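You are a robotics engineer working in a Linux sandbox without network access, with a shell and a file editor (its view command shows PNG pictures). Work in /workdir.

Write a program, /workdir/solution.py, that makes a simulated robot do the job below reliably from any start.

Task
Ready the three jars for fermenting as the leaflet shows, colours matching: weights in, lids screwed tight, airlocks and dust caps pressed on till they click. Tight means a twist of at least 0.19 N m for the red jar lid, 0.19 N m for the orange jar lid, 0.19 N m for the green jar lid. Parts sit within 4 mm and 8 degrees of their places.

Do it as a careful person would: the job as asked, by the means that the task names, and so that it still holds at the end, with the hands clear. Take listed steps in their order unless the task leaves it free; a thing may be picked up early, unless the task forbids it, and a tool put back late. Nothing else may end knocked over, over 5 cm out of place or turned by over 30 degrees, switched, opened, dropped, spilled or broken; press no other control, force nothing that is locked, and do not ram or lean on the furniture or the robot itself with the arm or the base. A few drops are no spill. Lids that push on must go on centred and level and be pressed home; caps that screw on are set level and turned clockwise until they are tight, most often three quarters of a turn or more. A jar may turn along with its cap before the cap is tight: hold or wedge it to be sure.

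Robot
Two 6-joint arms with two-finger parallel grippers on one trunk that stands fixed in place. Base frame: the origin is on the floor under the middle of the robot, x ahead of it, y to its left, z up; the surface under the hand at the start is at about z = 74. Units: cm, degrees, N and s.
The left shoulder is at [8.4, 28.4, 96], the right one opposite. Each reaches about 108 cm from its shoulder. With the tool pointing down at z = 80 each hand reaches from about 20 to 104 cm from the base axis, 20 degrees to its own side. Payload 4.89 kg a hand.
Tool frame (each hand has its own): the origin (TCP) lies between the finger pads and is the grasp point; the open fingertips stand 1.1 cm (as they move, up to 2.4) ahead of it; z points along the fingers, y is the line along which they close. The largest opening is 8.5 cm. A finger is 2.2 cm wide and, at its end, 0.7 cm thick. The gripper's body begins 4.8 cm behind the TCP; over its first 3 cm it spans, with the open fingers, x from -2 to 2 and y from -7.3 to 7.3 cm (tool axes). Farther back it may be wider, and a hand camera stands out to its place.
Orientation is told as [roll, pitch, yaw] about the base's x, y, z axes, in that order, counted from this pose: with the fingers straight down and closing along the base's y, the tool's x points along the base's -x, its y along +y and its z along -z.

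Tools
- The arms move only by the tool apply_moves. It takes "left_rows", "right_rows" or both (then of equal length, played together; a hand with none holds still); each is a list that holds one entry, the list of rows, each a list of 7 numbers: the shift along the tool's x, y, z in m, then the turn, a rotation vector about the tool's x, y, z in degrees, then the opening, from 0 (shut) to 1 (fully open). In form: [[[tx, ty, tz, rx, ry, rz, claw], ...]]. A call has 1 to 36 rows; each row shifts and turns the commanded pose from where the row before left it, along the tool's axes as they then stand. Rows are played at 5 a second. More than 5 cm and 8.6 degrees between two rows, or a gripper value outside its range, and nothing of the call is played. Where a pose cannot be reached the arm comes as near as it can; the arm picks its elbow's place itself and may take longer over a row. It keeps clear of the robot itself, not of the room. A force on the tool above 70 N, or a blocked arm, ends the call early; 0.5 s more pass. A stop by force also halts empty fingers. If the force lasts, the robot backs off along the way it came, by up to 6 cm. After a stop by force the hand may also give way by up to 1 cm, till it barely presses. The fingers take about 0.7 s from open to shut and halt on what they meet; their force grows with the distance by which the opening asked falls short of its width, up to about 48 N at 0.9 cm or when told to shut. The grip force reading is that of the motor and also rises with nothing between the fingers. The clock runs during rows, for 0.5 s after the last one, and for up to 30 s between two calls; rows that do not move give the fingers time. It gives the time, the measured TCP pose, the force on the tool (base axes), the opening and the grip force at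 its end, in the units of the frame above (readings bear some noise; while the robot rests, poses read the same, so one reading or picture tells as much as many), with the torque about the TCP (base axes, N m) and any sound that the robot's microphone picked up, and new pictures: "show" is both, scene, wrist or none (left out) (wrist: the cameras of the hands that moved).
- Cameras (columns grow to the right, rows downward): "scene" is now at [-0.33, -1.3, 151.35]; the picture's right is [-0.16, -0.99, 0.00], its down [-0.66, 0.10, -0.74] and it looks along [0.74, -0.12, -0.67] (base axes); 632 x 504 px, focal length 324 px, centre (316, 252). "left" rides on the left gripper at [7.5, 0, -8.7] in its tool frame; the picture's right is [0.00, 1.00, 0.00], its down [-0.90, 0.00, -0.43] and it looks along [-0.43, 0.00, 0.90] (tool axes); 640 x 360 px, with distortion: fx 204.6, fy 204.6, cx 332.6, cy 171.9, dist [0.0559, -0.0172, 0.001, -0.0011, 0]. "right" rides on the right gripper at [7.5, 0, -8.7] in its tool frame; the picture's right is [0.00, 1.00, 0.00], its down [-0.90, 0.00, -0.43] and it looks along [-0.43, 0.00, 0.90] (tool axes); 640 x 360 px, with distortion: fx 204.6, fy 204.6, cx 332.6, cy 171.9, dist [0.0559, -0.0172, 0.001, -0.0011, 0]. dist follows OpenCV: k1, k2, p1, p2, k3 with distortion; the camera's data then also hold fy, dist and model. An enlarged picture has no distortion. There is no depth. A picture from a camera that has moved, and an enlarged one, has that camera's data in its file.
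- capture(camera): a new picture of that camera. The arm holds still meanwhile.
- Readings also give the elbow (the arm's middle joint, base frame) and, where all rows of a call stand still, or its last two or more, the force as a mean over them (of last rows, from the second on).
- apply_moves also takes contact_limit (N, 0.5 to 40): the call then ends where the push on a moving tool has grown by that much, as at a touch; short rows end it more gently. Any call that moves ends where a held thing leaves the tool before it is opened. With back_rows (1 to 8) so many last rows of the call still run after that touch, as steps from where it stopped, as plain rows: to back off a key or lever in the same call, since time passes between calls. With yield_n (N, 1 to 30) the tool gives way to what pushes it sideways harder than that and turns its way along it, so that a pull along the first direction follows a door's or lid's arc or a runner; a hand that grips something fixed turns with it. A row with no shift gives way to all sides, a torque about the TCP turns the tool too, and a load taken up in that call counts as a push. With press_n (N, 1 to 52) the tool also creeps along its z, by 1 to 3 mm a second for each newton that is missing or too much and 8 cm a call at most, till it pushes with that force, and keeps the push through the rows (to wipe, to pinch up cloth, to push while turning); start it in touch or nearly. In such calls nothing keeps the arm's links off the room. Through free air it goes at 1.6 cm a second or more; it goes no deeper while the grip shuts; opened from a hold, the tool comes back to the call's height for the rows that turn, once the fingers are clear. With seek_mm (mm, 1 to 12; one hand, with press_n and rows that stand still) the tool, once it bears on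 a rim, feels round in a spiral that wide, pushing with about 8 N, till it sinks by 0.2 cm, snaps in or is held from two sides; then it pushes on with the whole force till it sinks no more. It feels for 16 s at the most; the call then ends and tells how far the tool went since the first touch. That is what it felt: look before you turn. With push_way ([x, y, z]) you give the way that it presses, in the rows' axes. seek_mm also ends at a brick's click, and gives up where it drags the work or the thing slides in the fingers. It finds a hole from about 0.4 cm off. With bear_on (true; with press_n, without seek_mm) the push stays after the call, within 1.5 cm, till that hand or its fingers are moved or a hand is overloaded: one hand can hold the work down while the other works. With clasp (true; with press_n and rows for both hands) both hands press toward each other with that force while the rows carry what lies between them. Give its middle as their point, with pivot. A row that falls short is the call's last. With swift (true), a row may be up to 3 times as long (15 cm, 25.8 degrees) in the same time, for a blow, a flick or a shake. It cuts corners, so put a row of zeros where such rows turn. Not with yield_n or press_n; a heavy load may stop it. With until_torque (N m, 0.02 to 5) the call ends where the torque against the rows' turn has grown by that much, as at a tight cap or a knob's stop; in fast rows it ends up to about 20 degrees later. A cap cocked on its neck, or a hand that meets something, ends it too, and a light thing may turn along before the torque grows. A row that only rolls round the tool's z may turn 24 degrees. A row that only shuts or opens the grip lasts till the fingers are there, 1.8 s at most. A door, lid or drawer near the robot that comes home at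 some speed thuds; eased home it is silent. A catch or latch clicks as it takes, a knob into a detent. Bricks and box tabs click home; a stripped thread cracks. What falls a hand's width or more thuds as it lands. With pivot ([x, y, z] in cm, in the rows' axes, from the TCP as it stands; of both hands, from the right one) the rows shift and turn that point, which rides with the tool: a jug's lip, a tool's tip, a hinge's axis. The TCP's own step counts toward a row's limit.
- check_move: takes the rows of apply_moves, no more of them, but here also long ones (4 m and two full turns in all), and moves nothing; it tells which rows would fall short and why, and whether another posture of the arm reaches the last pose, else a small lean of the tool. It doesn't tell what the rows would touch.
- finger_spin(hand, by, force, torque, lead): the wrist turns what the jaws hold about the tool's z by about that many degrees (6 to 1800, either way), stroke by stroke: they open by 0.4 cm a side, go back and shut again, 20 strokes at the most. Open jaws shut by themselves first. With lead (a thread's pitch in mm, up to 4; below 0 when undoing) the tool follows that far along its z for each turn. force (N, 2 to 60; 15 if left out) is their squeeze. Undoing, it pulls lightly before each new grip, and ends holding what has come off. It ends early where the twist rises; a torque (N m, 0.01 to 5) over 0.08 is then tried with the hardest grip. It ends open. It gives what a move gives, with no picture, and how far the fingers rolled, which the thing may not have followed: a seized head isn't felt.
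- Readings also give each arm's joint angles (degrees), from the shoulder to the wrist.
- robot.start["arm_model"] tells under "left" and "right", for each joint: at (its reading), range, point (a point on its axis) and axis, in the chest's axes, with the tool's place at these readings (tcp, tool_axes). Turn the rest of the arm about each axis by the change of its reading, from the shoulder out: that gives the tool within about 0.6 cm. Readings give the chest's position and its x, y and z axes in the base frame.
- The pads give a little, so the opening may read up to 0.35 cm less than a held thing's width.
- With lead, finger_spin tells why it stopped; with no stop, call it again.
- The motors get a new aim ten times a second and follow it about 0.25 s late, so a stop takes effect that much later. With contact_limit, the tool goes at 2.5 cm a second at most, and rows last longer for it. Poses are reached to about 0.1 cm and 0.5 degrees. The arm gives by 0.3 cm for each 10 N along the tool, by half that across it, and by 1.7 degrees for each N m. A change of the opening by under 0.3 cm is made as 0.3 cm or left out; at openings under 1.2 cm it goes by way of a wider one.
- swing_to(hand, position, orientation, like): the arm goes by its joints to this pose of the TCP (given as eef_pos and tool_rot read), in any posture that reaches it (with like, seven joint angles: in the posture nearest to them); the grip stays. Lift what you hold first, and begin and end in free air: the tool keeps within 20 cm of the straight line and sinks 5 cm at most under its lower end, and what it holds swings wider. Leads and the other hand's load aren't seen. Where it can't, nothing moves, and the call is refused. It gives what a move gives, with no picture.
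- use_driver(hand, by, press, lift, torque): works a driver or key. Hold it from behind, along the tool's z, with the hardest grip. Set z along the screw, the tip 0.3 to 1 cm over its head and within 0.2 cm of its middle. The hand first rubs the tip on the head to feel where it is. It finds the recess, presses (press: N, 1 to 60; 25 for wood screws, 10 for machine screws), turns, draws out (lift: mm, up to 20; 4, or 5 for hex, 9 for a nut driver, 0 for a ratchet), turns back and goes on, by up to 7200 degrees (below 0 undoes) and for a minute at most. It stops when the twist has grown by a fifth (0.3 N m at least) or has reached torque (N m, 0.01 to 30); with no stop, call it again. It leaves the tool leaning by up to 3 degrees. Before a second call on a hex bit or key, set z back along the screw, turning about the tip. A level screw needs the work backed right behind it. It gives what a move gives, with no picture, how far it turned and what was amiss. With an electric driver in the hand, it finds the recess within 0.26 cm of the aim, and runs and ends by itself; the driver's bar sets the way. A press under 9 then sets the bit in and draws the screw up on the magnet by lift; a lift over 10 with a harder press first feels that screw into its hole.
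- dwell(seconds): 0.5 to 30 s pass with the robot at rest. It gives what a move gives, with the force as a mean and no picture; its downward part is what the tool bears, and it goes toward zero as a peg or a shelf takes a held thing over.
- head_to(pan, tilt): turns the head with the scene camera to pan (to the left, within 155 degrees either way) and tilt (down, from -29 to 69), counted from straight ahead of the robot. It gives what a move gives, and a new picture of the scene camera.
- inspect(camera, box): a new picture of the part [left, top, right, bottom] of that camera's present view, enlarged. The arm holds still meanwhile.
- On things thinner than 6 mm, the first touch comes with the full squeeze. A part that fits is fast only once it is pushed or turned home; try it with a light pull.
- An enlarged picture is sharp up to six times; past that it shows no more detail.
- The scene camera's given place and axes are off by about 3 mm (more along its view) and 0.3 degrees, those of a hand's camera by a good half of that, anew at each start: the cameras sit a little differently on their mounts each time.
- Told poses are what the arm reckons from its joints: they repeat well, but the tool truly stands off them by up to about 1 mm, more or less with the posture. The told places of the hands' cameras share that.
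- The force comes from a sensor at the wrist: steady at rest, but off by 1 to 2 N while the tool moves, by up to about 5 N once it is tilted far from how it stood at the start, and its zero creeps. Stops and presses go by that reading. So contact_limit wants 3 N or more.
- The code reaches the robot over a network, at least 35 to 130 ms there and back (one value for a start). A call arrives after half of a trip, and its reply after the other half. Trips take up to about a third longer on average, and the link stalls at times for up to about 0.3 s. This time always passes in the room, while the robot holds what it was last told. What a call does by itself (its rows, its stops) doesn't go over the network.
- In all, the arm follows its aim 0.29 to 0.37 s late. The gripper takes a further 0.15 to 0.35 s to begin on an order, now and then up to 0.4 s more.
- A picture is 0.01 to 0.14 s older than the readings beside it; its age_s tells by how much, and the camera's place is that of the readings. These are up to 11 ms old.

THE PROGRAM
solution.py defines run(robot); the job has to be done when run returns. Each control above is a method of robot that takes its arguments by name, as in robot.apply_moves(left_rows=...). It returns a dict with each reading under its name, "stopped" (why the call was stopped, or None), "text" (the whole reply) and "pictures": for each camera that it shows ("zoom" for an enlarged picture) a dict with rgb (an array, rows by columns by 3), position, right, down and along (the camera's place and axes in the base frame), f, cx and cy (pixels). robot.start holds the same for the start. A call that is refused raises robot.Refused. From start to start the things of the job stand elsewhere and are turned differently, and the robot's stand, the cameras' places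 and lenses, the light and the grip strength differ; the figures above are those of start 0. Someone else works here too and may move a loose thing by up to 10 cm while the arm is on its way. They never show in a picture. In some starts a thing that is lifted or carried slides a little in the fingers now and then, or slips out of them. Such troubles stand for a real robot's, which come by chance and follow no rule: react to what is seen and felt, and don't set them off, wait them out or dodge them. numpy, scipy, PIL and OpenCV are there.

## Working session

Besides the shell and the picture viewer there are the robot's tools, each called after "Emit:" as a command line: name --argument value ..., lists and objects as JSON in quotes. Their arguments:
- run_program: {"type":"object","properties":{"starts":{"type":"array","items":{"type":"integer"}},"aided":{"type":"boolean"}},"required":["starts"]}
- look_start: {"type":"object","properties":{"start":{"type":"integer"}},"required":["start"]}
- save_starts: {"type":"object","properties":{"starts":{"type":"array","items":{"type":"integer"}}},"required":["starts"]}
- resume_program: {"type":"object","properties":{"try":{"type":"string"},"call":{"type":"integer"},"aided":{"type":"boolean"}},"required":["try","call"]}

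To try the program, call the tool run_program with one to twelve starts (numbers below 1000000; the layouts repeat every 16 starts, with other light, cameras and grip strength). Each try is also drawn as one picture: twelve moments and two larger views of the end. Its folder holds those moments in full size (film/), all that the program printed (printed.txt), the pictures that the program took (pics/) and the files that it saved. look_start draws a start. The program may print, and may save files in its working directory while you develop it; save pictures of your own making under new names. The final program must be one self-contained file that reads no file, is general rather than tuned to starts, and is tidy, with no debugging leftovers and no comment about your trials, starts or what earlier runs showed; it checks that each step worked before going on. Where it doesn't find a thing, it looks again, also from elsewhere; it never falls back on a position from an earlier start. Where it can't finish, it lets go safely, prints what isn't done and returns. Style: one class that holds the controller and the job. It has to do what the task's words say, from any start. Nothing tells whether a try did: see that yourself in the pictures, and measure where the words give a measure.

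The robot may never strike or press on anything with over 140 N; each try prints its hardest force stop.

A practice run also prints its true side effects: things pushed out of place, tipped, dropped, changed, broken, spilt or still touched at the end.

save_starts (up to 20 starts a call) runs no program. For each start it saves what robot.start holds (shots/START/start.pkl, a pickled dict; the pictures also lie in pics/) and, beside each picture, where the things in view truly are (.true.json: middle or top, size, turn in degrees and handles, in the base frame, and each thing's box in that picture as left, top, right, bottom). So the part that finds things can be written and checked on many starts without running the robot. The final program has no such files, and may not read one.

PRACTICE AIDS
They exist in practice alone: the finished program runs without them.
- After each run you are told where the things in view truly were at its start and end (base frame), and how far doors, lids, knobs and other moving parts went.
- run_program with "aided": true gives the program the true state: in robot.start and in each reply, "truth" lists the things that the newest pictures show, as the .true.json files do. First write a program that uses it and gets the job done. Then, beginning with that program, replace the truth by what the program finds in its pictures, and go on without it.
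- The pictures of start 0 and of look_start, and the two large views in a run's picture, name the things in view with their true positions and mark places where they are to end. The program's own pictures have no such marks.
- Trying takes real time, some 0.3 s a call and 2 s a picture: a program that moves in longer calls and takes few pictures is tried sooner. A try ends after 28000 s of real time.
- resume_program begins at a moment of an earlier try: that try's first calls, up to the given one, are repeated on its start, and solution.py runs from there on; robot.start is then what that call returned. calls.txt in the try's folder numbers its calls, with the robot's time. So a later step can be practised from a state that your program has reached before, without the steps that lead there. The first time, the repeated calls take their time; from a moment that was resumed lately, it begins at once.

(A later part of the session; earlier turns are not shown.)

View /workdir/runs/020_start55/film.png

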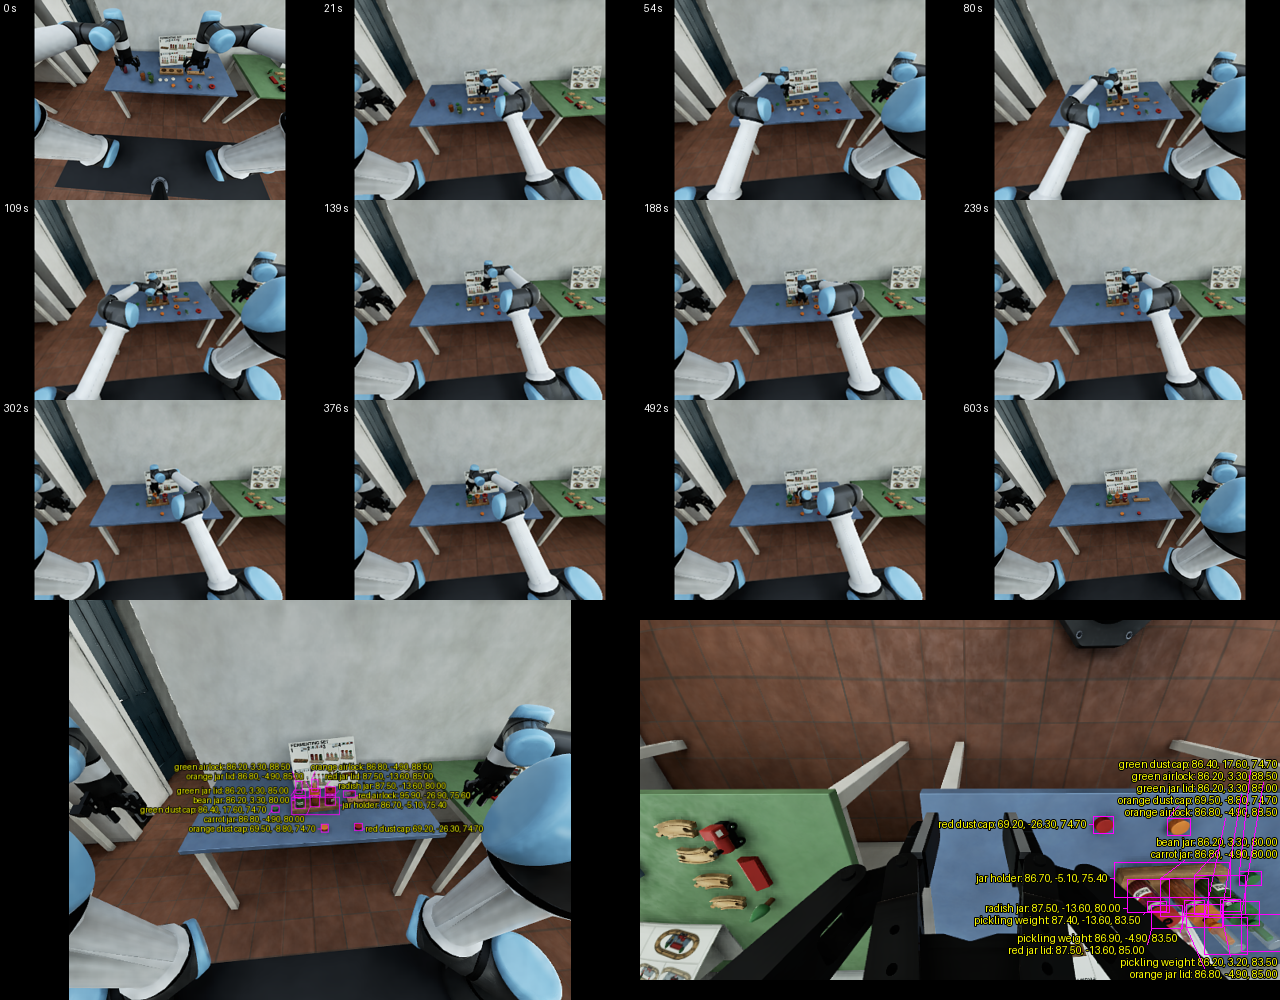

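```bash
cd /workdir && ls && wc -l src/*.py && cat src/c_plan.py
```

```text
bench.py
build.sh
dev.py
e1.py
e10.py
e11.py
e12.py
e2.py
e3.py
e4.py
e5.py
e6.py
e7.py
e8.py
e9.py
ed.py
elib.py
fl.py
lay.py
lg.sh
main.py
mont.py
o1.txt
o2.txt
pics
pr.sh
runs
shots
sim.py
solution.py
src
start0
t1.py
t10.py
t11.py
t12.py
t13.py
t14.py
t15.py
t16.py
t17.py
t2.py
t3.py
t4.py
t5.py
t6.py
t7.py
t8.py
t9.py
u.py
v
vf.py
  452 src/a_base.py
  354 src/b_see.py
  317 src/c_plan.py
  103 src/d_move.py
  449 src/e_job.py
 1675 total

    # ---------------------------------------------------------------- planning

    def seated(self, kind, colour):
        """A part as it will sit on the jar of a colour."""
        stack = self.stacks[colour]
        below = [part for part in stack if part.kind != "weight"]
        place = below[-1].pos if below else self.holder.pos + POCKETS[colour] * self.holder.rot[:, 0]
        return Record(kind=kind, name="seat", colour=colour, rot=np.eye(3),
                      pos=np.append(place[:2], TABLE + SHAPES[kind].seat))

    def open_seats(self, part):
        """The colours of the jars that are ready for a part."""
        return [colour for colour, stack in self.stacks.items()
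                if part.colour in (colour, "white") and len(stack) == STAGES.index(part.kind)]

    def jar_for(self, part):
        """The colour of the jar that a part is bound for."""
        return part.colour if part.colour in COLOURS else (*self.open_seats(part), "orange")[0]

    def loose(self):
        """The parts that are known to lie about."""
        return [part for part in self.parts if part.pos is not None and part.stack is None]

    @staticmethod
    def grasp_poses(part, yaws, tilts, endwise=False):
        """Tool poses that hold a part where it rests, with the fingertips clear of the table."""
        shape, (height, width, depth) = SHAPES[part.kind], grip_on(part)
        poses = np.zeros((len(yaws), 5))
        poses[:, 3], poses[:, 4] = yaws, tilts
        along = frames(poses)[..., 2]
        if endwise:
            return moved(poses, middle(part) + (shape.radius - 0.2 - tip_reach(shape.height)) * along)
        pinch = part.pos + height * part.rot[:, 2]
        lowest = pinch[2] + depth * along[:, 2] - 0.6 * length(along[:, :2])
        poses[:, 2] = np.maximum(TABLE + 0.3 - lowest, 0)
        return moved(poses, pinch + (depth - tip_reach(width)) * along)

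    @staticmethod
    def gripped(part, pos, rot):
        """A part's pose in the tool's axes, once the shutting fingers have lined it up."""
        load = in_tool(part, pos, rot)
        centre, axis = middle(load) * (1, 0, 1), load.rot[:, 2]
        load.rot = turn(X, -90 * np.sign(axis[1])) if abs(axis[1]) > 0.8 else turn(Y, 180 + attitude(load))
        load.pos = centre - load.rot[:, 2] * SHAPES[part.kind].height / 2
        return load

    @staticmethod
    def hover_rise(part):
        """How far over its grasp the open hand waits and looks."""
        pinch = part.pos + grip_on(part)[0] * part.rot[:, 2]
        return max(4.2, (middle(part) + extents(part) - pinch)[2] + 2.5)

    def grasps(self, part, obstacles, price=lambda hand, tilt: 0):
        """The free grasps on a resting part, the best first.

        price gives the cost of going on with a hand at an attitude, or None where that can't be.
        """
        shape, lean, found = SHAPES[part.kind], lean_of(part), []
        if lean % 180:
            ways = [(heading(part.rot[:, 2]) + flip + skew, tilt, abs(skew) / 6, False)
                    for flip in (0, 180) for skew in (0, -10, 10, -25, 25) for tilt in TILTS]
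            ways += [(heading(part.rot[:, 2]) + flip, tilt, 12, True)
                     for flip in (90, 270) for tilt in TILTS if part.kind == "airlock"]
        else:
            ways = [(yaw, tilt, 0, False) for yaw in YAWS for tilt in TILTS]
        for hand, endwise in product(SIDES, sorted({way[3] for way in ways})):
            yaws, tilts, costs = np.transpose([way[:3] for way in ways if way[3] == endwise])
            poses = self.grasp_poses(part, yaws, tilts, endwise)
            axes = part.rot[:, 2] @ frames(poses)
            attitudes = np.rint(np.degrees(np.arctan2(-axes[:, 0], -axes[:, 2])))
            costs += np.array([price(hand, 180 if endwise else tilt) for tilt in attitudes], float)
            spare, poses[:, 3], _ = arm(hand, moved(poses, self.hover_rise(part) * UP))
            costs += np.abs(tilts) / 20 + np.abs(poses[:, 3]) / 150 + 1 / (0.5 + np.abs(spare))
            keep = np.isfinite(costs) & (spare > 0)
            if not keep.any():
                continue
            poses, costs, width = poses[keep], costs[keep], shape.height if endwise else grip_on(part)[1]
            slacks = np.minimum([1.4, 0.9, 0.45], (8.5 - width) / 2)
            column = np.concatenate([moved(poses, rise * UP) for rise in (0, 2, self.hover_rise(part))])
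            gaps = np.array([clearance(hand, column, width + 2 * slack, None, obstacles).reshape(3, -1).min(0)
                             for slack in slacks])
            gaps = np.minimum(gaps, clearance(hand, poses, width, None, obstacles))
            risks = np.where(gaps > 0.15, 2.5 / np.maximum(gaps, 0.15) + 1.5 / slacks[:, None], np.inf)
            found += [Record(hand=hand, pose=pose, endwise=endwise, width=width, cost=cost + risk.min(),
                             opening=width + 2 * slacks[risk.argmin()])
                      for pose, cost, risk in zip(poses, costs, risks.T) if np.isfinite(risk.min())]
        return sorted(found, key=lambda grasp: grasp.cost)

    @staticmethod
    def releases(hand, load, centre, tilt, rise, peek, obstacles):
        """The free ways to bring a load's middle down to a place and let go, the best first.

        Each begins at a pose that is higher by rise, and aside by peek to clear the camera's view.
        """
        poses, width = np.array([(0, 0, 0, yaw, tilt) for yaw in YAWS]), load.width
        poses = moved(poses, centre - frames(poses) @ middle(load))
        looks = moved(poses, rise * UP + peek * turn(UP, YAWS) @ X)
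        spare, looks[:, 3], _ = arm(hand, looks)
        if (spare < 0).all():
            return []
        poses[:, 3] = arm(hand, poses)[1]
        column = np.concatenate([poses, moved(poses, rise / 2 * UP), moved(poses, (rise - 1.2) * UP)])
        gaps = np.minimum(clearance(hand, column, min(width + 1.2, 8.5), None, obstacles).reshape(3, -1).min(0),
                          clearance(hand, looks, width, load, obstacles) - 0.4)
        found = [Record(pose=pose, look=look, cost=2.5 / gap + 1 / (0.5 + room) + abs(pose[3]) / 150)
                 for pose, look, gap, room in zip(poses, looks, gaps, spare)
                 if gap > 0.4 and abs(pose[3] - look[3]) < 1]
        return sorted(found, key=lambda release: release.cost)

    def mountings(self, hand, load, colour):
        """The ways to mount a held part on the jar of a colour, the best first."""
        shape, tilt = SHAPES[load.kind], attitude(load)
        if abs(load.rot[1, 2]) > 0.8 or not shape.tilts[0] <= tilt <= shape.tilts[2]:
            return []
        obstacles = self.things(self.holder, load.part, *self.stacks[colour])
        return self.releases(hand, load, middle(self.seated(load.kind, colour)), tilt, shape.entry + 2.2,
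                             3 if tilt < 20 else 0, obstacles)

    def mounting_price(self, part, colour):
        """A function that gives the cost of mounting a part with a hand at a tilt, or None."""
        @cache
        def price(hand, tilt):
            seated = copy_of(self.seated(part.kind, colour), part=part, width=grip_on(part)[1])
            pose = self.grasp_poses(seated, [0], [tilt])[0]
            for way in self.mountings(hand, self.gripped(seated, pose[:3], frames(pose)), colour):
                return way.cost + abs(tilt - SHAPES[part.kind].tilts[1]) / 10
            return None
        return price

    def fastening(self, part):
        """A hand and a pose to hold a mounted lid, or to set the fingertips on another part's top."""
        shape, obstacles = SHAPES[part.kind], self.things(self.holder, *self.stacks[part.stack])
        for tilt in (0,) if part.kind == "lid" else (0, 10, -10, 20, -20):
            pose = self.grasp_poses(part, [0], [tilt])[0]
            if part.kind != "lid":
                pose[:3] = part.pos + shape.height * UP - tip_reach(shape.radius) * frames(pose)[:, 2]
            load = copy_of(in_tool(part, pose[:3], frames(pose)), width=grip_on(part)[1])
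            ways = [copy_of(way, hand=hand) for hand in SIDES
                    for way in self.releases(hand, load, middle(part), tilt, 3, 0, obstacles)]
            if ways:
                return min(ways, key=lambda way: way.cost + length(way.look - self.pose(way.hand)) / 30)
        raise RuntimeError(f"no hand can get over the {part.name}")

    def free_spots(self, part, start, goal, lying):
        """Places to put a part down on its way from start to goal, the best first."""
        spots = self.table_spots(8)
        shape = SHAPES[part.kind]
        room = np.min([distance(thing, spots + UP) for thing in self.things(part) + self.kept_clear], 0)
        room -= max(shape.radius, shape.height / 2 if lying else 0)
        costs = (length(spots - start) + length(spots - goal)) / 10 + 12 / np.clip(room, 1, 6)
        costs += np.maximum(self.stretch(spots) - 82, 0) / 3 + 1.5 * ~self.on_table(spots, 13)
        usable = (room > 1.5) & (length((spots - start)[:, :2]) > 3)
        return spots[usable][np.argsort(costs[usable])]

    def stopover(self, part, colour, holds, start):
        """Of the holds (hand, load), the first that can put a part down where it is easy to mount
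        from, with the way to do so; failing that, where a hand can at least take it up well."""
        coming = [self.seated(kind, jar) for kind in STAGES[:STAGES.index(part.kind) + 1] for jar in COLOURS]
        obstacles, price = self.things(part), self.mounting_price(part, colour)
        spots = self.free_spots(part, start, self.seated(part.kind, colour).pos, setting_down(holds[0][1])[1])
        for onward, limit in ((price, 11), (price, 99), (lambda hand, tilt: 0, 6), (None, 0)):
            for spot in spots[:250]:
                for number, (hand, load) in enumerate(holds):
                    tilt, lean = setting_down(load)
                    ways = self.releases(hand, load, middle(resting(part, spot, 0, lean)), tilt, 4, 0, obstacles)
                    for way in ways[::2] if lean else ways[:1]:
                        put = in_base(load, way.pose[:3], frames(way.pose))
                        if not onward or any(grasp.cost < limit
                                             for grasp in self.grasps(put, obstacles + coming, onward)):
                            return number, way
        return None, None

    def choose_grasp(self, part, colour, aside):
        """The grasp to take a part with: one that can mount it unless it is only to be put aside,
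        else one that can bring it to a better place. None if it can't be taken as things stand."""
        obstacles = self.things(part)
        direct = [] if aside else self.grasps(part, obstacles, self.mounting_price(part, colour))
        if direct and direct[0].cost < 14:
            return copy_of(direct[0], direct=True)
        lean = 0 if part.kind == "airlock" else lean_of(part)
        grasps = self.grasps(part, obstacles, lambda hand, tilt: lean and abs(lean - 45 - abs(tilt)) / 3)
        if direct and all(direct[0].cost < grasp.cost + 12 for grasp in grasps):
            return copy_of(direct[0], direct=True)
        sorts = {}
        for grasp in grasps:
            load = copy_of(self.gripped(part, grasp.pose[:3], frames(grasp.pose)), width=grasp.width)
            if grasp.cost < grasps[0].cost + 3:
                sorts.setdefault((grasp.hand, round(attitude(load))), (grasp, load))
        if not sorts:
            return None
        choice = list(sorts.values())[:3]
        number, way = self.stopover(part, colour, [(grasp.hand, load) for grasp, load in choice], part.pos)
        return way and copy_of(choice[number][0], direct=False, cost=choice[number][0].cost + 12)

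    def blockers(self, part):
        """The fewest loose parts that keep a hand from a part; the hand's room there is kept clear."""
        options = []
        for grasp in self.grasps(part, self.things(*self.loose()))[:60]:
            column = moved(grasp.pose, np.outer((0, 2, self.hover_rise(part)), UP))
            options.append(([other for other in self.loose() if other is not part and clearance(
                grasp.hand, column, grasp.opening, None, [other]).min() < 0.4], grasp.pose))
        if not options:
            return []
        others, pose = min(options, key=lambda option: len(option[0]))
        hand = pose[:3] + gripper_balls(8.5)[:, :3] @ frames(pose).T
        self.kept_clear.append(self.box_round("room", hand, TABLE, TABLE + 5))
        return others

    def headroom(self):
        """How high over the table to travel, so as to pass over what hasn't been found."""
        return max([3.6] + [SHAPES[part.kind].height + 1.5 for part in self.missing()])

    def route(self, hand, goal, width, load):
        """Poses to pass on a free way to the goal, found on a roadmap that is checked as needed."""
        ends = np.array([self.pose(hand), goal])
        ends[:, 3] = arm(hand, ends)[1]
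        obstacles, base = self.things(), ARM_BASE * (1, -SIDES[hand], 1)
        nodes = [moved(end, rise * UP + pull * (base - end[:3]) * (1, 1, 0)) * (1, 1, 1, 1, keep)
                 for end in ends for rise in (0, 4, 9, 15, 22) for pull in (0, 0.05, 0.15) for keep in (1, 0)]
        nodes += [moved(end, -back * frames(end)[:, 2]) for end in ends for back in (5, 12)]
        spread = self.chance.normal(size=(150, 5)) * (10, 10, 11, 20, 15)
        spread[:, 2] = np.abs(spread[:, 2])
        nodes = np.unique(np.concatenate([nodes, np.linspace(*ends, 150) + spread]).round(3), axis=0)
        at_ends = clearance(hand, ends, width, load, obstacles)

        def free(poses, margin):
            near = length(poses[:, None, :2] - ends[:, :2]) < 3
            needed = np.where(near, np.minimum(at_ends - 0.1, margin), margin).min(1)
            low = np.where(near.any(1), 0, self.headroom())
            spare, yaws, _ = arm(hand, poses)
            return ((clearance(hand, poses, width, load, obstacles, low) >= needed)
                    & (np.abs(yaws - poses[:, 3]) < 1)
                    & ((spare > 0) | (length(poses[:, None] - ends).min(1) < 1.5)))

        for margin in (2.0, 0.8):
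            stops = np.concatenate([ends, nodes[free(nodes, margin)]])
            spans = length((stops[:, None] - stops) * (1, 1, 1.3, 0.2, 0.3))
            costs, checked = spans + 3, set()
            for _ in range(600):
                total, previous = dijkstra(costs, indices=0, return_predecessors=True)
                if np.isinf(total[1]):
                    break
                path = [1]
                while path[0] != 0:
                    path.insert(0, previous[path[0]])
                for a, b in set(zip(path, path[1:])) - checked:
                    if not free(np.linspace(stops[a], stops[b], 3 + int(spans[a, b] / 1.2))[1:-1], margin).all():
                        costs[a, b] = costs[b, a] = np.inf
                        break
                    checked.add((a, b))
                else:
                    return stops[path]
        raise RuntimeError(f"the {hand} arm has no free way")

    def viewpoint(self, target, facing=None):
        """A hand and a free pose from which its camera looks down on a point, or at an upright face."""
        best = (np.inf, None, None)
        poses = np.array([(0, 0, 0, yaw, tilt) for yaw in YAWS for tilt in TILTS])
        sight = frames(poses) @ CAMERA_SIGHT
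        for hand, away in product(SIDES, (22, 28)):
            tried = moved(poses, target - away * sight - frames(poses) @ CAMERA_PLACE)
            wanted = -UP if facing is None else -(UP + facing) / np.sqrt(2)
            costs = 10 * length(sight - wanted) + away / 10 + np.abs(arm(hand, tried)[1]) / 100
            costs[clearance(hand, tried, 8.5, None, self.things(), self.headroom() + 2) < 2.5] = np.inf
            best = min(best, (costs.min(), hand, tried[costs.argmin()]), key=lambda option: option[0])
        if best[1] is None:
            raise RuntimeError("no camera can be brought to look there")
        return best[1:]

    def holder_goal(self):
        """The nearest pose of the holder at which an upright hand reaches all its pockets, and the
        parts that are in the way there."""
        holder, best = self.holder, (np.inf, None, None)
        shifts = np.array([(x, y, 0) for x in np.arange(-20, 6, 0.5) for y in np.arange(-15, 15.5, 0.5)])
        for swing in (0, -6, 6, -12, 12, -19, 19, -26, 26, -45, 45):
            rot = turn(UP, swing) @ holder.rot
            pockets = holder.pos + shifts[:, None] + np.outer(list(POCKETS.values()), rot[:, 0])
            tried = shifts[(self.stretch(pockets).max(1) < 88.8) & self.on_table(pockets, 9).all(1)]
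            costs = length(tried) + abs(swing) / 12 + 4 * (length(tried) > 4.5) + 4 * (abs(swing) > 26)
            blocked = []
            for thing in self.things(holder):
                if thing.kind in SHAPES:
                    points = load_balls(thing)[:, :3]
                else:
                    box = corners(thing)
                    points = np.concatenate([np.linspace(box[i], box[(i + 1) % 4], 20) for i in range(4)])
                points[:, 2] = TABLE + 1
                needed = min(2.2 if thing.kind == "airlock" else 1.2, distance(holder, points).min() - 0.05)
                gaps = [distance(copy_of(holder, rot=turn(UP, t * swing) @ holder.rot),
                                 points - t * tried[:, None]).min(1) for t in (0.33, 0.67, 1)]
                blocked.append((thing, np.min(gaps, 0) < needed))
                costs[blocked[-1][1]] += 3.5 if thing.kind in SHAPES else np.inf
            if len(costs) and costs.min() < best[0]:
                best = (costs.min(), copy_of(holder, pos=holder.pos + tried[costs.argmin()], rot=rot),
                        [thing for thing, hits in blocked if hits[costs.argmin()]])
        if best[1] is None:
            raise RuntimeError("there is no room for the holder within reach")
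        return best[1:]

    def holder_carry(self, goal):
        """A hand and the poses that carry the holder to its goal by the wood between two pockets."""
        holder, best = self.holder, (np.inf, None, None)
        swing = wrap(heading(goal.rot[:, 0]) - heading(holder.rot[:, 0]))
        for hand, web, flip, tilt in product(SIDES, (-4.25, 4.25), (-90, 90), range(-32, 33, 8)):
            poses = np.array([(*(place.pos + web * place.rot[:, 0] + 1.5 * UP),
                               heading(holder.rot[:, 0]) + flip + turned, tilt)
                              for place, turned in ((holder, 0), (goal, swing))])
            along = frames(poses)[..., 2]
            poses = moved(poses, 0.7 * along * (1, 1, 0) - tip_reach(WEB) * along)
            way = np.concatenate([np.linspace(*poses, 6), moved(poses, 4.5 * UP)])
            spare, yaws, _ = arm(hand, way)
            gap = clearance(hand, way, WEB + 2, None, self.things(holder)).min()
            if gap > 0.5 and np.ptp(yaws) < 90:
                cost = abs(tilt) / 8 + 2 / gap + 1 / (0.5 + spare.min()) + abs(yaws[0]) / 150
                best = min(best, (cost, hand, poses), key=lambda option: option[0])
        return best[1:]
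```

```bash
cd /workdir && cat src/e_job.py
```

```text
    # ---------------------------------------------------------------- keeping track of the table

    def missing(self):
        return [part for part in self.parts
                if part.pos is None and not (self.load and self.load.part is part)]

    def scan(self, view):
        """Looks in a picture for every part whose place isn't known."""
        for part in self.missing():
            if not self.search(view, part) and view.camera in SIDES:
                any(self.find_seated(view, part, colour) for colour in self.open_seats(part))

    def look_down(self, target, facing=None):
        """Brings a hand's camera over a point and takes a wide picture round it."""
        hand, pose = self.viewpoint(target, facing)
        self.travel(hand, pose, 8.5)
        return self.look(hand, target[None], 15)

    def survey(self):
        """Checks with the scene camera where the loose things are."""
        for hand in SIDES:
            self.park(hand)
        view = self.panorama()
        for thing in (self.holder, self.rack):
            if thing.pos is None or self.share_of(view, thing, "table") > 0.15:
                self.search(view, thing)
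        for part in self.loose():
            if self.share_of(view, part, "table") > 0.3 and not self.refind(view, part):
                part.last_seen, part.pos = part.pos, None
        self.scan(view)
        return view

    def hunt(self, everywhere):
        """Looks with the hand cameras for the missing parts: where they were last, behind the tall
        things, and if need be all over the table."""
        places = [part.last_seen for part in self.missing() if part.last_seen is not None]
        places += [lift(self.scene, project(self.scene, middle(thing)), TABLE)
                   for thing in self.things() if thing.kind in ("jar", "holder", "rack")]
        if everywhere:
            places += list(self.chance.permutation(self.table_spots(7)))
        visited = []
        for place in places:
            place = np.append(place[:2], TABLE)
            if self.missing() and all(length(place - other) > 11 for other in visited):
                visited.append(place)
                with suppress(RuntimeError):
                    self.scan(self.look_down(place))

    def look_over(self, part):
        """Sees from close by how a part has come to rest; one on its edge, from the side."""
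        on_edge = part.kind in ("lid", "cap") and lean_of(part) == 90
        view = self.look_down(middle(part), part.rot[:, 2] * -np.sign(part.rot[0, 2]) if on_edge else None)
        part.last_seen, part.pos = part.pos, None
        self.scan(view)

    def recover(self):
        """Finds the parts again that have gone missing."""
        tumbled = [part for part in self.missing() if part.tumbled]
        self.survey()
        for part in tumbled:
            if part.pos is not None:
                self.look_over(part)
        self.hunt(everywhere=False)

    def get_bearings(self):
        """Finds the table, the holder with its labels, and the parts."""
        for hand in SIDES:
            if self.width(hand) < 8.4:
                self.grip(hand, 8.5)
            self.calibrate(hand)
            self.glide(hand, PARKED[hand], 4)
        for pan, tilt in ((-5, 40), (20, 45), (-30, 45)):
            picture = self.robot.head_to(pan=pan, tilt=tilt)["pictures"]["scene"]
            self.scene = self.develop(self.view_of(picture, "scene"))
            self.find_table(self.scene)
            view = self.survey()
            if self.holder.pos is not None:
                break
        else:
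            raise RuntimeError("the jar holder isn't to be seen")
        votes, coarse = self.label_votes(view), self.holder.pos
        across = self.holder.rot[:, 1] * -np.sign(self.holder.rot[0, 1])
        for facing in (None, across, -across):
            view = self.look_down(self.holder.pos, facing)
            if self.refind(view, self.holder) or self.search(view, self.holder):
                votes += self.label_votes(view)
                if abs(votes) > 0.25:
                    break
        if votes < 0:
            self.holder.rot = turn(UP, 180) @ self.holder.rot
        if length(self.holder.pos - coarse) < 2.5:
            self.camera_error["scene"] = self.holder.pos - coarse
            for thing in self.things(self.holder) + [self.table]:
                thing.pos = thing.pos + self.camera_error["scene"]
        self.scan(view)
        self.hunt(everywhere=False)

    def watch(self, hand, part, margin):
        """Finds a loose part with a hand's camera, again and again till it lies still."""
        for _ in range(12):
            before = middle(part)
            view = self.look(hand, surface(part), margin)
            if not self.refind(view, part):
                view = self.look(hand, surface(part), 16)
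                if not self.search(view, part):
                    part.last_seen, part.pos = part.pos, None
                    raise RuntimeError(f"the {part.name} is no longer where it was")
            if length(middle(part) - before) < (0.5 if lean_of(part) % 180 else 1.5):
                break
            self.robot.dwell(seconds=1.5)
        return view

    # ---------------------------------------------------------------- taking up and putting down

    def take(self, part, grasp):
        """Takes a part up, looking at it from above and again between the open fingers."""
        hand, rise, lean = grasp.hand, self.hover_rise(part), lean_of(part)
        planned, axis = grasp.pose, heading(part.rot[:, 2])

        def aim():
            swing = wrap(heading(part.rot[:, 2]) - axis) if lean % 180 else 0
            pose = self.grasp_poses(part, [planned[3] + swing], [planned[4]], grasp.endwise)[0]
            column = np.array([moved(pose, height * UP) for height in (0, rise / 2, rise - 1)])
            if (lean_of(part) != lean or abs(swing) > 15 or length(pose[:2] - self.frame(hand)[0][:2]) > 1.8
                    or clearance(hand, column, grasp.opening, None, self.things(part)).min() < 0.1):
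                raise RuntimeError(f"the {part.name} doesn't lie as the grasp was planned")
            return pose

        self.travel(hand, moved(planned, rise * UP), grasp.opening)
        view = self.watch(hand, part, 4)
        for other in self.things(part, self.leaflet):
            if getattr(other, "stack", None) is None and distance(other, middle(part)) < 6:
                if self.showing(view, other).mean() > 0.4:
                    self.refind(view, other)
        self.glide(hand, moved(aim(), (rise - 1) * UP))
        try:
            if self.glide(hand, aim(), 0.45, contact_limit=5) and length((aim() - self.pose(hand))[:3]) > 0.3:
                raise RuntimeError(f"the fingers met something beside the {part.name}")
            self.watch(hand, part, 1.5)
            pose, (pos, rot) = aim(), self.frame(hand)
            if length(pose[:2] - pos[:2]) > 0.08:
                self.glide(hand, pose, 0.45, contact_limit=5)
            self.grip(hand, 0)
            if abs(self.width(hand) - grasp.width) > 0.45:
                self.grip(hand, grasp.opening)
                raise RuntimeError(f"the fingers didn't shut on the {part.name} as they should")
            self.load = copy_of(self.gripped(part, *self.frame(hand)), hand=hand, part=part,
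                                width=self.width(hand), pinch=grip_on(part)[0])
            part.pos, part.tumbled = None, False
        finally:
            self.rise(hand, rise)

    def check_load(self, view):
        """Sees how the held part sits in the fingers; tells whether it has slid."""
        held, (pos, rot) = self.held(), self.frame(self.load.hand)
        pinch = held.pos + held.pinch * held.rot[:, 2]
        fitted, support = self.fit(view, held, rot.T * [[0.07], [0.04], [0.07]], pivot=pinch)
        for spread, swing in ((0.3, 4), (0.6, 12)):
            other, merit = self.fit(view, held, rot.T * [[spread], [0.04], [spread]], [swing * rot[:, 1]], pinch)
            if merit > support + 0.1:
                fitted, support = other, merit
        if support > 0.5:
            self.load = in_tool(fitted, pos, rot)
        return length(surface(self.held()) - surface(held)).max() > 0.4

    def let_go(self, slack, rise):
        """Opens the fingers, by more if they haven't come off the part, and lifts the hand."""
        hand, width, self.load = self.load.hand, self.load.width, None
        for more in (0, 0.1, 0.13, 0.16, 0.5):
            self.grip(hand, width + slack + more)
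            if self.width(hand) > width + slack / 2:
                break
        self.rise(hand, rise)

    def put_aside(self, colour):
        """Puts the held part down at a free place, from where it can go on to its jar."""
        hand, part = self.load.hand, self.load.part
        for _ in range(4):
            _, way = self.stopover(part, colour, [(hand, self.load)], self.held().pos)
            if not way:
                raise RuntimeError(f"there is no room to put the {part.name} down")
            _, lean = setting_down(self.load)
            put = in_base(self.load, way.pose[:3], frames(way.pose))
            self.travel(hand, way.look)
            if not self.check_load(self.look(hand, surface(self.held()))):
                break
        self.glide(hand, moved(way.pose, 0.8 * UP), 0.5, contact_limit=4)
        landed = self.glide(hand, moved(way.pose, -UP), 0.12, contact_limit=3)
        if not landed or self.frame(hand)[0][2] > way.pose[2] + 0.7 + 0.2 * part.mishaps:
            part.mishaps += 1
            self.kept_clear.append(put)
            self.rise(hand, 3)
            raise RuntimeError(f"the {part.name} didn't land on the bare table")
        self.place(part, resting(part, middle(self.held()), heading(put.rot[:, 2]), lean))
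        part.tumbled = part.kind != "airlock" and (lean > 0 or self.load.tumbled)
        self.let_go(1.2, self.hover_rise(part))
        if part.tumbled:
            self.look_over(part)

    # ---------------------------------------------------------------- mounting

    def find_seat(self, view, colour):
        """Refines the place of what the next part goes into or onto."""
        below = [self.holder] + [part for part in self.stacks[colour] if part.kind != "weight"]
        fitted, support = self.fit_resting(view, below[-1], 0.25)
        if support > 0.55:
            self.place(below[-1], fitted)
        return support > 0.55

    def line_up(self, colour):
        """Brings the held part over its seat and sees both; gives the tool's yaw there, or None if
        the part can't be mounted as it is held."""
        hand, kind = self.load.hand, self.load.kind
        for attempt in range(4):
            ways = self.mountings(hand, self.load, colour)
            if not ways:
                return None
            seat = self.seated(kind, colour)
            self.travel(hand, ways[0].look)
            view = self.look(hand, surface(self.held(), seat), 3 if kind == "jar" else 1.8)
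            slid = self.check_load(view)
            if not self.find_seat(view, colour):
                view = self.look(hand, surface(self.holder), 8)
                if not self.refind(view, self.holder):
                    self.search(view, self.holder)
            elif not slid:
                return ways[0].pose[3]
        raise RuntimeError(f"the seat of the {self.load.name} isn't to be seen clearly")

    def insert(self, colour, yaw, asides):
        """Lowers the held part into its seat, trying a little aside if it lands on the rim."""
        hand, shape = self.load.hand, SHAPES[self.load.kind]
        seat = self.seated(self.load.kind, colour).pos
        pose = np.array([0, 0, 0, yaw, attitude(self.load)])
        pose = moved(pose, seat - frames(pose) @ self.load.pos)
        for aside in asides:
            self.glide(hand, moved(pose, aside + (shape.entry + 0.7) * UP), 1)
            error = (seat + aside - self.held().pos) * (1, 1, 0)
            down = np.arange(0, shape.entry + 1.3, 0.2)[:, None] * UP
            self.follow(hand, moved(self.pose(hand), error - down), contact_limit=3.5)
            if self.load.kind == "airlock":
                self.press(hand, 12, 4)
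            if self.held().pos[2] < seat[2] + min(shape.entry - 0.42, 0.8):
                return True
            self.rise(hand, 1.2)
        self.rise(hand, 1.5)
        return False

    def press_home(self, hand, forces):
        """Presses down ever harder till it clicks, unless the fingers slide."""
        start = self.frame(hand)[0][2]
        for force in forces:
            if not self.clicked and self.frame(hand)[0][2] > start - 0.5:
                self.press(hand, force, 4)
        self.press(hand, 3, 3)

    def mount(self, colour):
        """Mounts the held part on the jar of a colour; tells whether it can be, as it is held."""
        hand, part, seat = self.load.hand, self.load.part, self.seated(self.load.kind, colour)
        self.clicked = False
        for asides in ([0 * X], [0 * X, *circle(0, 0.17, 4)[0]], circle(0, 0.3, 6)[0]):
            yaw = self.line_up(colour)
            if yaw is None:
                return False
            if self.insert(colour, yaw, asides):
                break
        else:
            raise RuntimeError(f"the {part.name} doesn't go into its seat")
        if part.kind in ("airlock", "cap"):
            self.press_home(hand, (17, 22, 27))
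            part.fast = self.clicked
        slack = 0.24 if part.kind == "weight" else 1.4  # wider fingers would jam in the jar's mouth
        self.let_go(slack, self.hover_rise(seat))
        self.confirm(hand, part, colour)
        return True

    def confirm(self, hand, part, colour):
        """Makes sure by a look that a part sits on its jar."""
        if part.stack:
            self.stacks[colour].pop()
        seat = self.seated(part.kind, colour)
        part.pos, part.stack, part.last_seen = None, None, seat.pos
        if not self.find_seated(self.look(hand, surface(seat)), part, colour):
            part.tumbled = True
            raise RuntimeError(f"the {part.name} doesn't sit in its place")

    def screw_down(self, hand, lid):
        """Screws a lid tight, wedging its jar in the pocket by pressing on it."""
        wide = self.opening[hand]
        for stroke in range(5):
            self.roll(hand, self.roll_room(hand) - 334, 23)
            self.glide(hand, self.grasp_poses(lid, [self.pose(hand)[3]], [0])[0], 0.45, contact_limit=5)
            idle = self.state[hand + "_moment"][2]
            self.grip(hand, 0)
            holds = abs(self.width(hand) - grip_on(lid)[1]) < 0.25
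            if holds and (self.roll(hand, 295, 16, press_n=12, until_torque=0.12) or stroke > 1):
                lid.fast = all(self.roll(hand, min(self.roll_room(hand), angle), 2, press_n=21 + 2 * stroke,
                                         until_torque=TIGHT + max(idle - self.state[hand + "_moment"][2], 0))
                               for angle in (36, 16))
            self.grip(hand, wide)
            if lid.fast or not holds:
                break

    def fasten(self, part):
        """Screws a mounted lid tight, or presses on an airlock's or cap's top till it clicks."""
        way, shape = self.fastening(part), SHAPES[part.kind]
        if part.kind == "lid":
            self.travel(way.hand, way.look, grip_on(part)[1] + 1.4)
            self.screw_down(way.hand, part)
        else:
            self.travel(way.hand, way.look, 1.4 * shape.radius)
            self.clicked = False
            if self.glide(way.hand, moved(way.pose, -0.6 * UP), 0.25, contact_limit=4):
                self.press_home(way.hand, (30, 40, 52, 52))
            part.fast = self.clicked
        self.rise(way.hand, 3.5)
        self.confirm(way.hand, part, part.stack)
        if not part.fast:
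            raise RuntimeError(f"the {part.name} isn't fast yet")

    # ---------------------------------------------------------------- the job

    def shift(self, part):
        """Moves a loose part to a free place, or else a neighbour that keeps the hands from it."""
        queue = [part]
        for thing in queue:
            grasp = self.choose_grasp(thing, self.jar_for(thing), aside=True)
            if grasp:
                thing.mishaps += 1
                self.take(thing, grasp)
                return self.put_aside(self.jar_for(thing))
            queue += [other for other in self.blockers(thing) if all(other is not q for q in queue)]
        raise RuntimeError(f"no hand can get at the {part.name}")

    def fetch_holder(self):
        """One step toward having the holder where an upright hand reaches all its pockets."""
        goal, blockers = self.holder_goal()
        self.kept_clear = [goal]
        if blockers:
            return self.shift(blockers[0])
        hand, poses = self.holder_carry(goal)
        if hand is None:
            return self.shift(min(self.loose(), key=lambda part: part.mishaps + distance(self.holder, part.pos)))
        self.travel(hand, moved(poses[0], 4.5 * UP), WEB + 2)
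        before = self.holder.pos
        view = self.look(hand, surface(self.holder))
        if not self.refind(view, self.holder) or length(self.holder.pos - before) > 0.6:
            self.search(view, self.holder)
            raise RuntimeError("the holder has moved")
        poses = moved(poses, self.holder.pos - before)
        if not self.glide(hand, poses[0], 0.45, contact_limit=5):
            self.grip(hand, 0)
            if abs(self.width(hand) - WEB) < 0.6:
                self.rise(hand, 0.6)
                self.glide(hand, moved(poses[1], 0.6 * UP), 0.5, contact_limit=8)
                self.glide(hand, moved(self.pose(hand), -UP), 0.12, contact_limit=4)
                self.place(self.holder, goal)
            self.grip(hand, WEB + 1.2)
        self.rise(hand, 4.5)
        view = self.look(hand, surface(self.holder))
        return self.refind(view, self.holder) or self.search(view, self.holder)

    def holder_in_reach(self):
        return all(self.stretch(self.seated("jar", colour).pos) < 89.4 for colour in COLOURS)

    def advance(self, kind):
        """One step toward having a part of this kind on every jar."""
        for part in self.parts:
            if part.stack and not part.fast:
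                return self.fasten(part)
        options = [(grasp.cost + 3 * part.mishaps, part, colour, grasp)
                   for part in self.loose() if part.kind == kind for colour in self.open_seats(part)
                   for grasp in [self.choose_grasp(part, colour, aside=False) or Record(cost=np.inf)]]
        if not options:
            for part in self.missing():
                part.tumbled = True
            self.recover()
            self.hunt(everywhere=True)
            raise RuntimeError(f"a {kind} was missing")
        cost, part, colour, grasp = min(options, key=lambda option: option[0])
        if np.isinf(cost):
            self.look_over(part)
            return part.pos is not None and self.shift(part)
        seat, fixed = self.seated(kind, colour), self.things(*self.loose())
        for other in self.loose() if grasp.direct and kind != "weight" else []:
            if other is not part and length((other.pos - seat.pos)[:2]) < 32:
                now, then = ([way.cost for way in self.grasps(other, obstacles)[:1]] or [99]
                             for obstacles in (fixed, fixed + [seat]))
                if then[0] > now[0] + 5:
                    return self.shift(other)
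        part.mishaps += 1
        self.take(part, grasp)
        part.mishaps -= 1
        if not (grasp.direct and self.mount(colour)):
            self.put_aside(colour)

    def persist(self, step, finished):
        """Repeats a step till its aim is reached, sorting out what goes wrong on the way."""
        mishaps, missing = 0, len(self.missing())
        for _ in range(40):
            if finished():
                return
            try:
                if self.load:
                    self.put_aside(self.jar_for(self.load))
                if len(self.missing()) > missing:
                    self.recover()
                missing = len(self.missing())
                if not finished():
                    step()
            except (RuntimeError, self.robot.Refused) as mishap:
                print(f"Trying again: {mishap}.")
                mishaps += 1
                if mishaps > 12:
                    raise
        raise RuntimeError("the work makes no headway")

    def undone(self, *kinds):
        return [part.name for part in self.parts if part.kind in kinds and not (part.stack and part.fast)]

    def withdraw(self):
        """Sets down what is still held and takes both hands away."""
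        if self.load:
            with suppress(RuntimeError, self.robot.Refused):
                self.put_aside(self.jar_for(self.load))
        if self.load:
            with suppress(RuntimeError, self.robot.Refused):
                hand, drop = self.load.hand, self.held().pos[2] - TABLE + 1
                self.glide(hand, moved(self.pose(hand), -drop * UP), 0.4, contact_limit=4)
                self.let_go(1.2, 6)
        for hand in SIDES:
            with suppress(RuntimeError, self.robot.Refused):
                self.park(hand)

    def run(self):
        try:
            self.get_bearings()
            self.persist(self.fetch_holder, self.holder_in_reach)
            for kind in STAGES:
                self.kept_clear = []
                self.persist(lambda: self.advance(kind), lambda: not self.undone(kind))
        except (RuntimeError, self.robot.Refused) as trouble:
            print(f"Giving up: {trouble}. Not done: {', '.join(self.undone(*STAGES))}.")
        self.withdraw()


def run(robot):
    JarSetter(robot).run()
```

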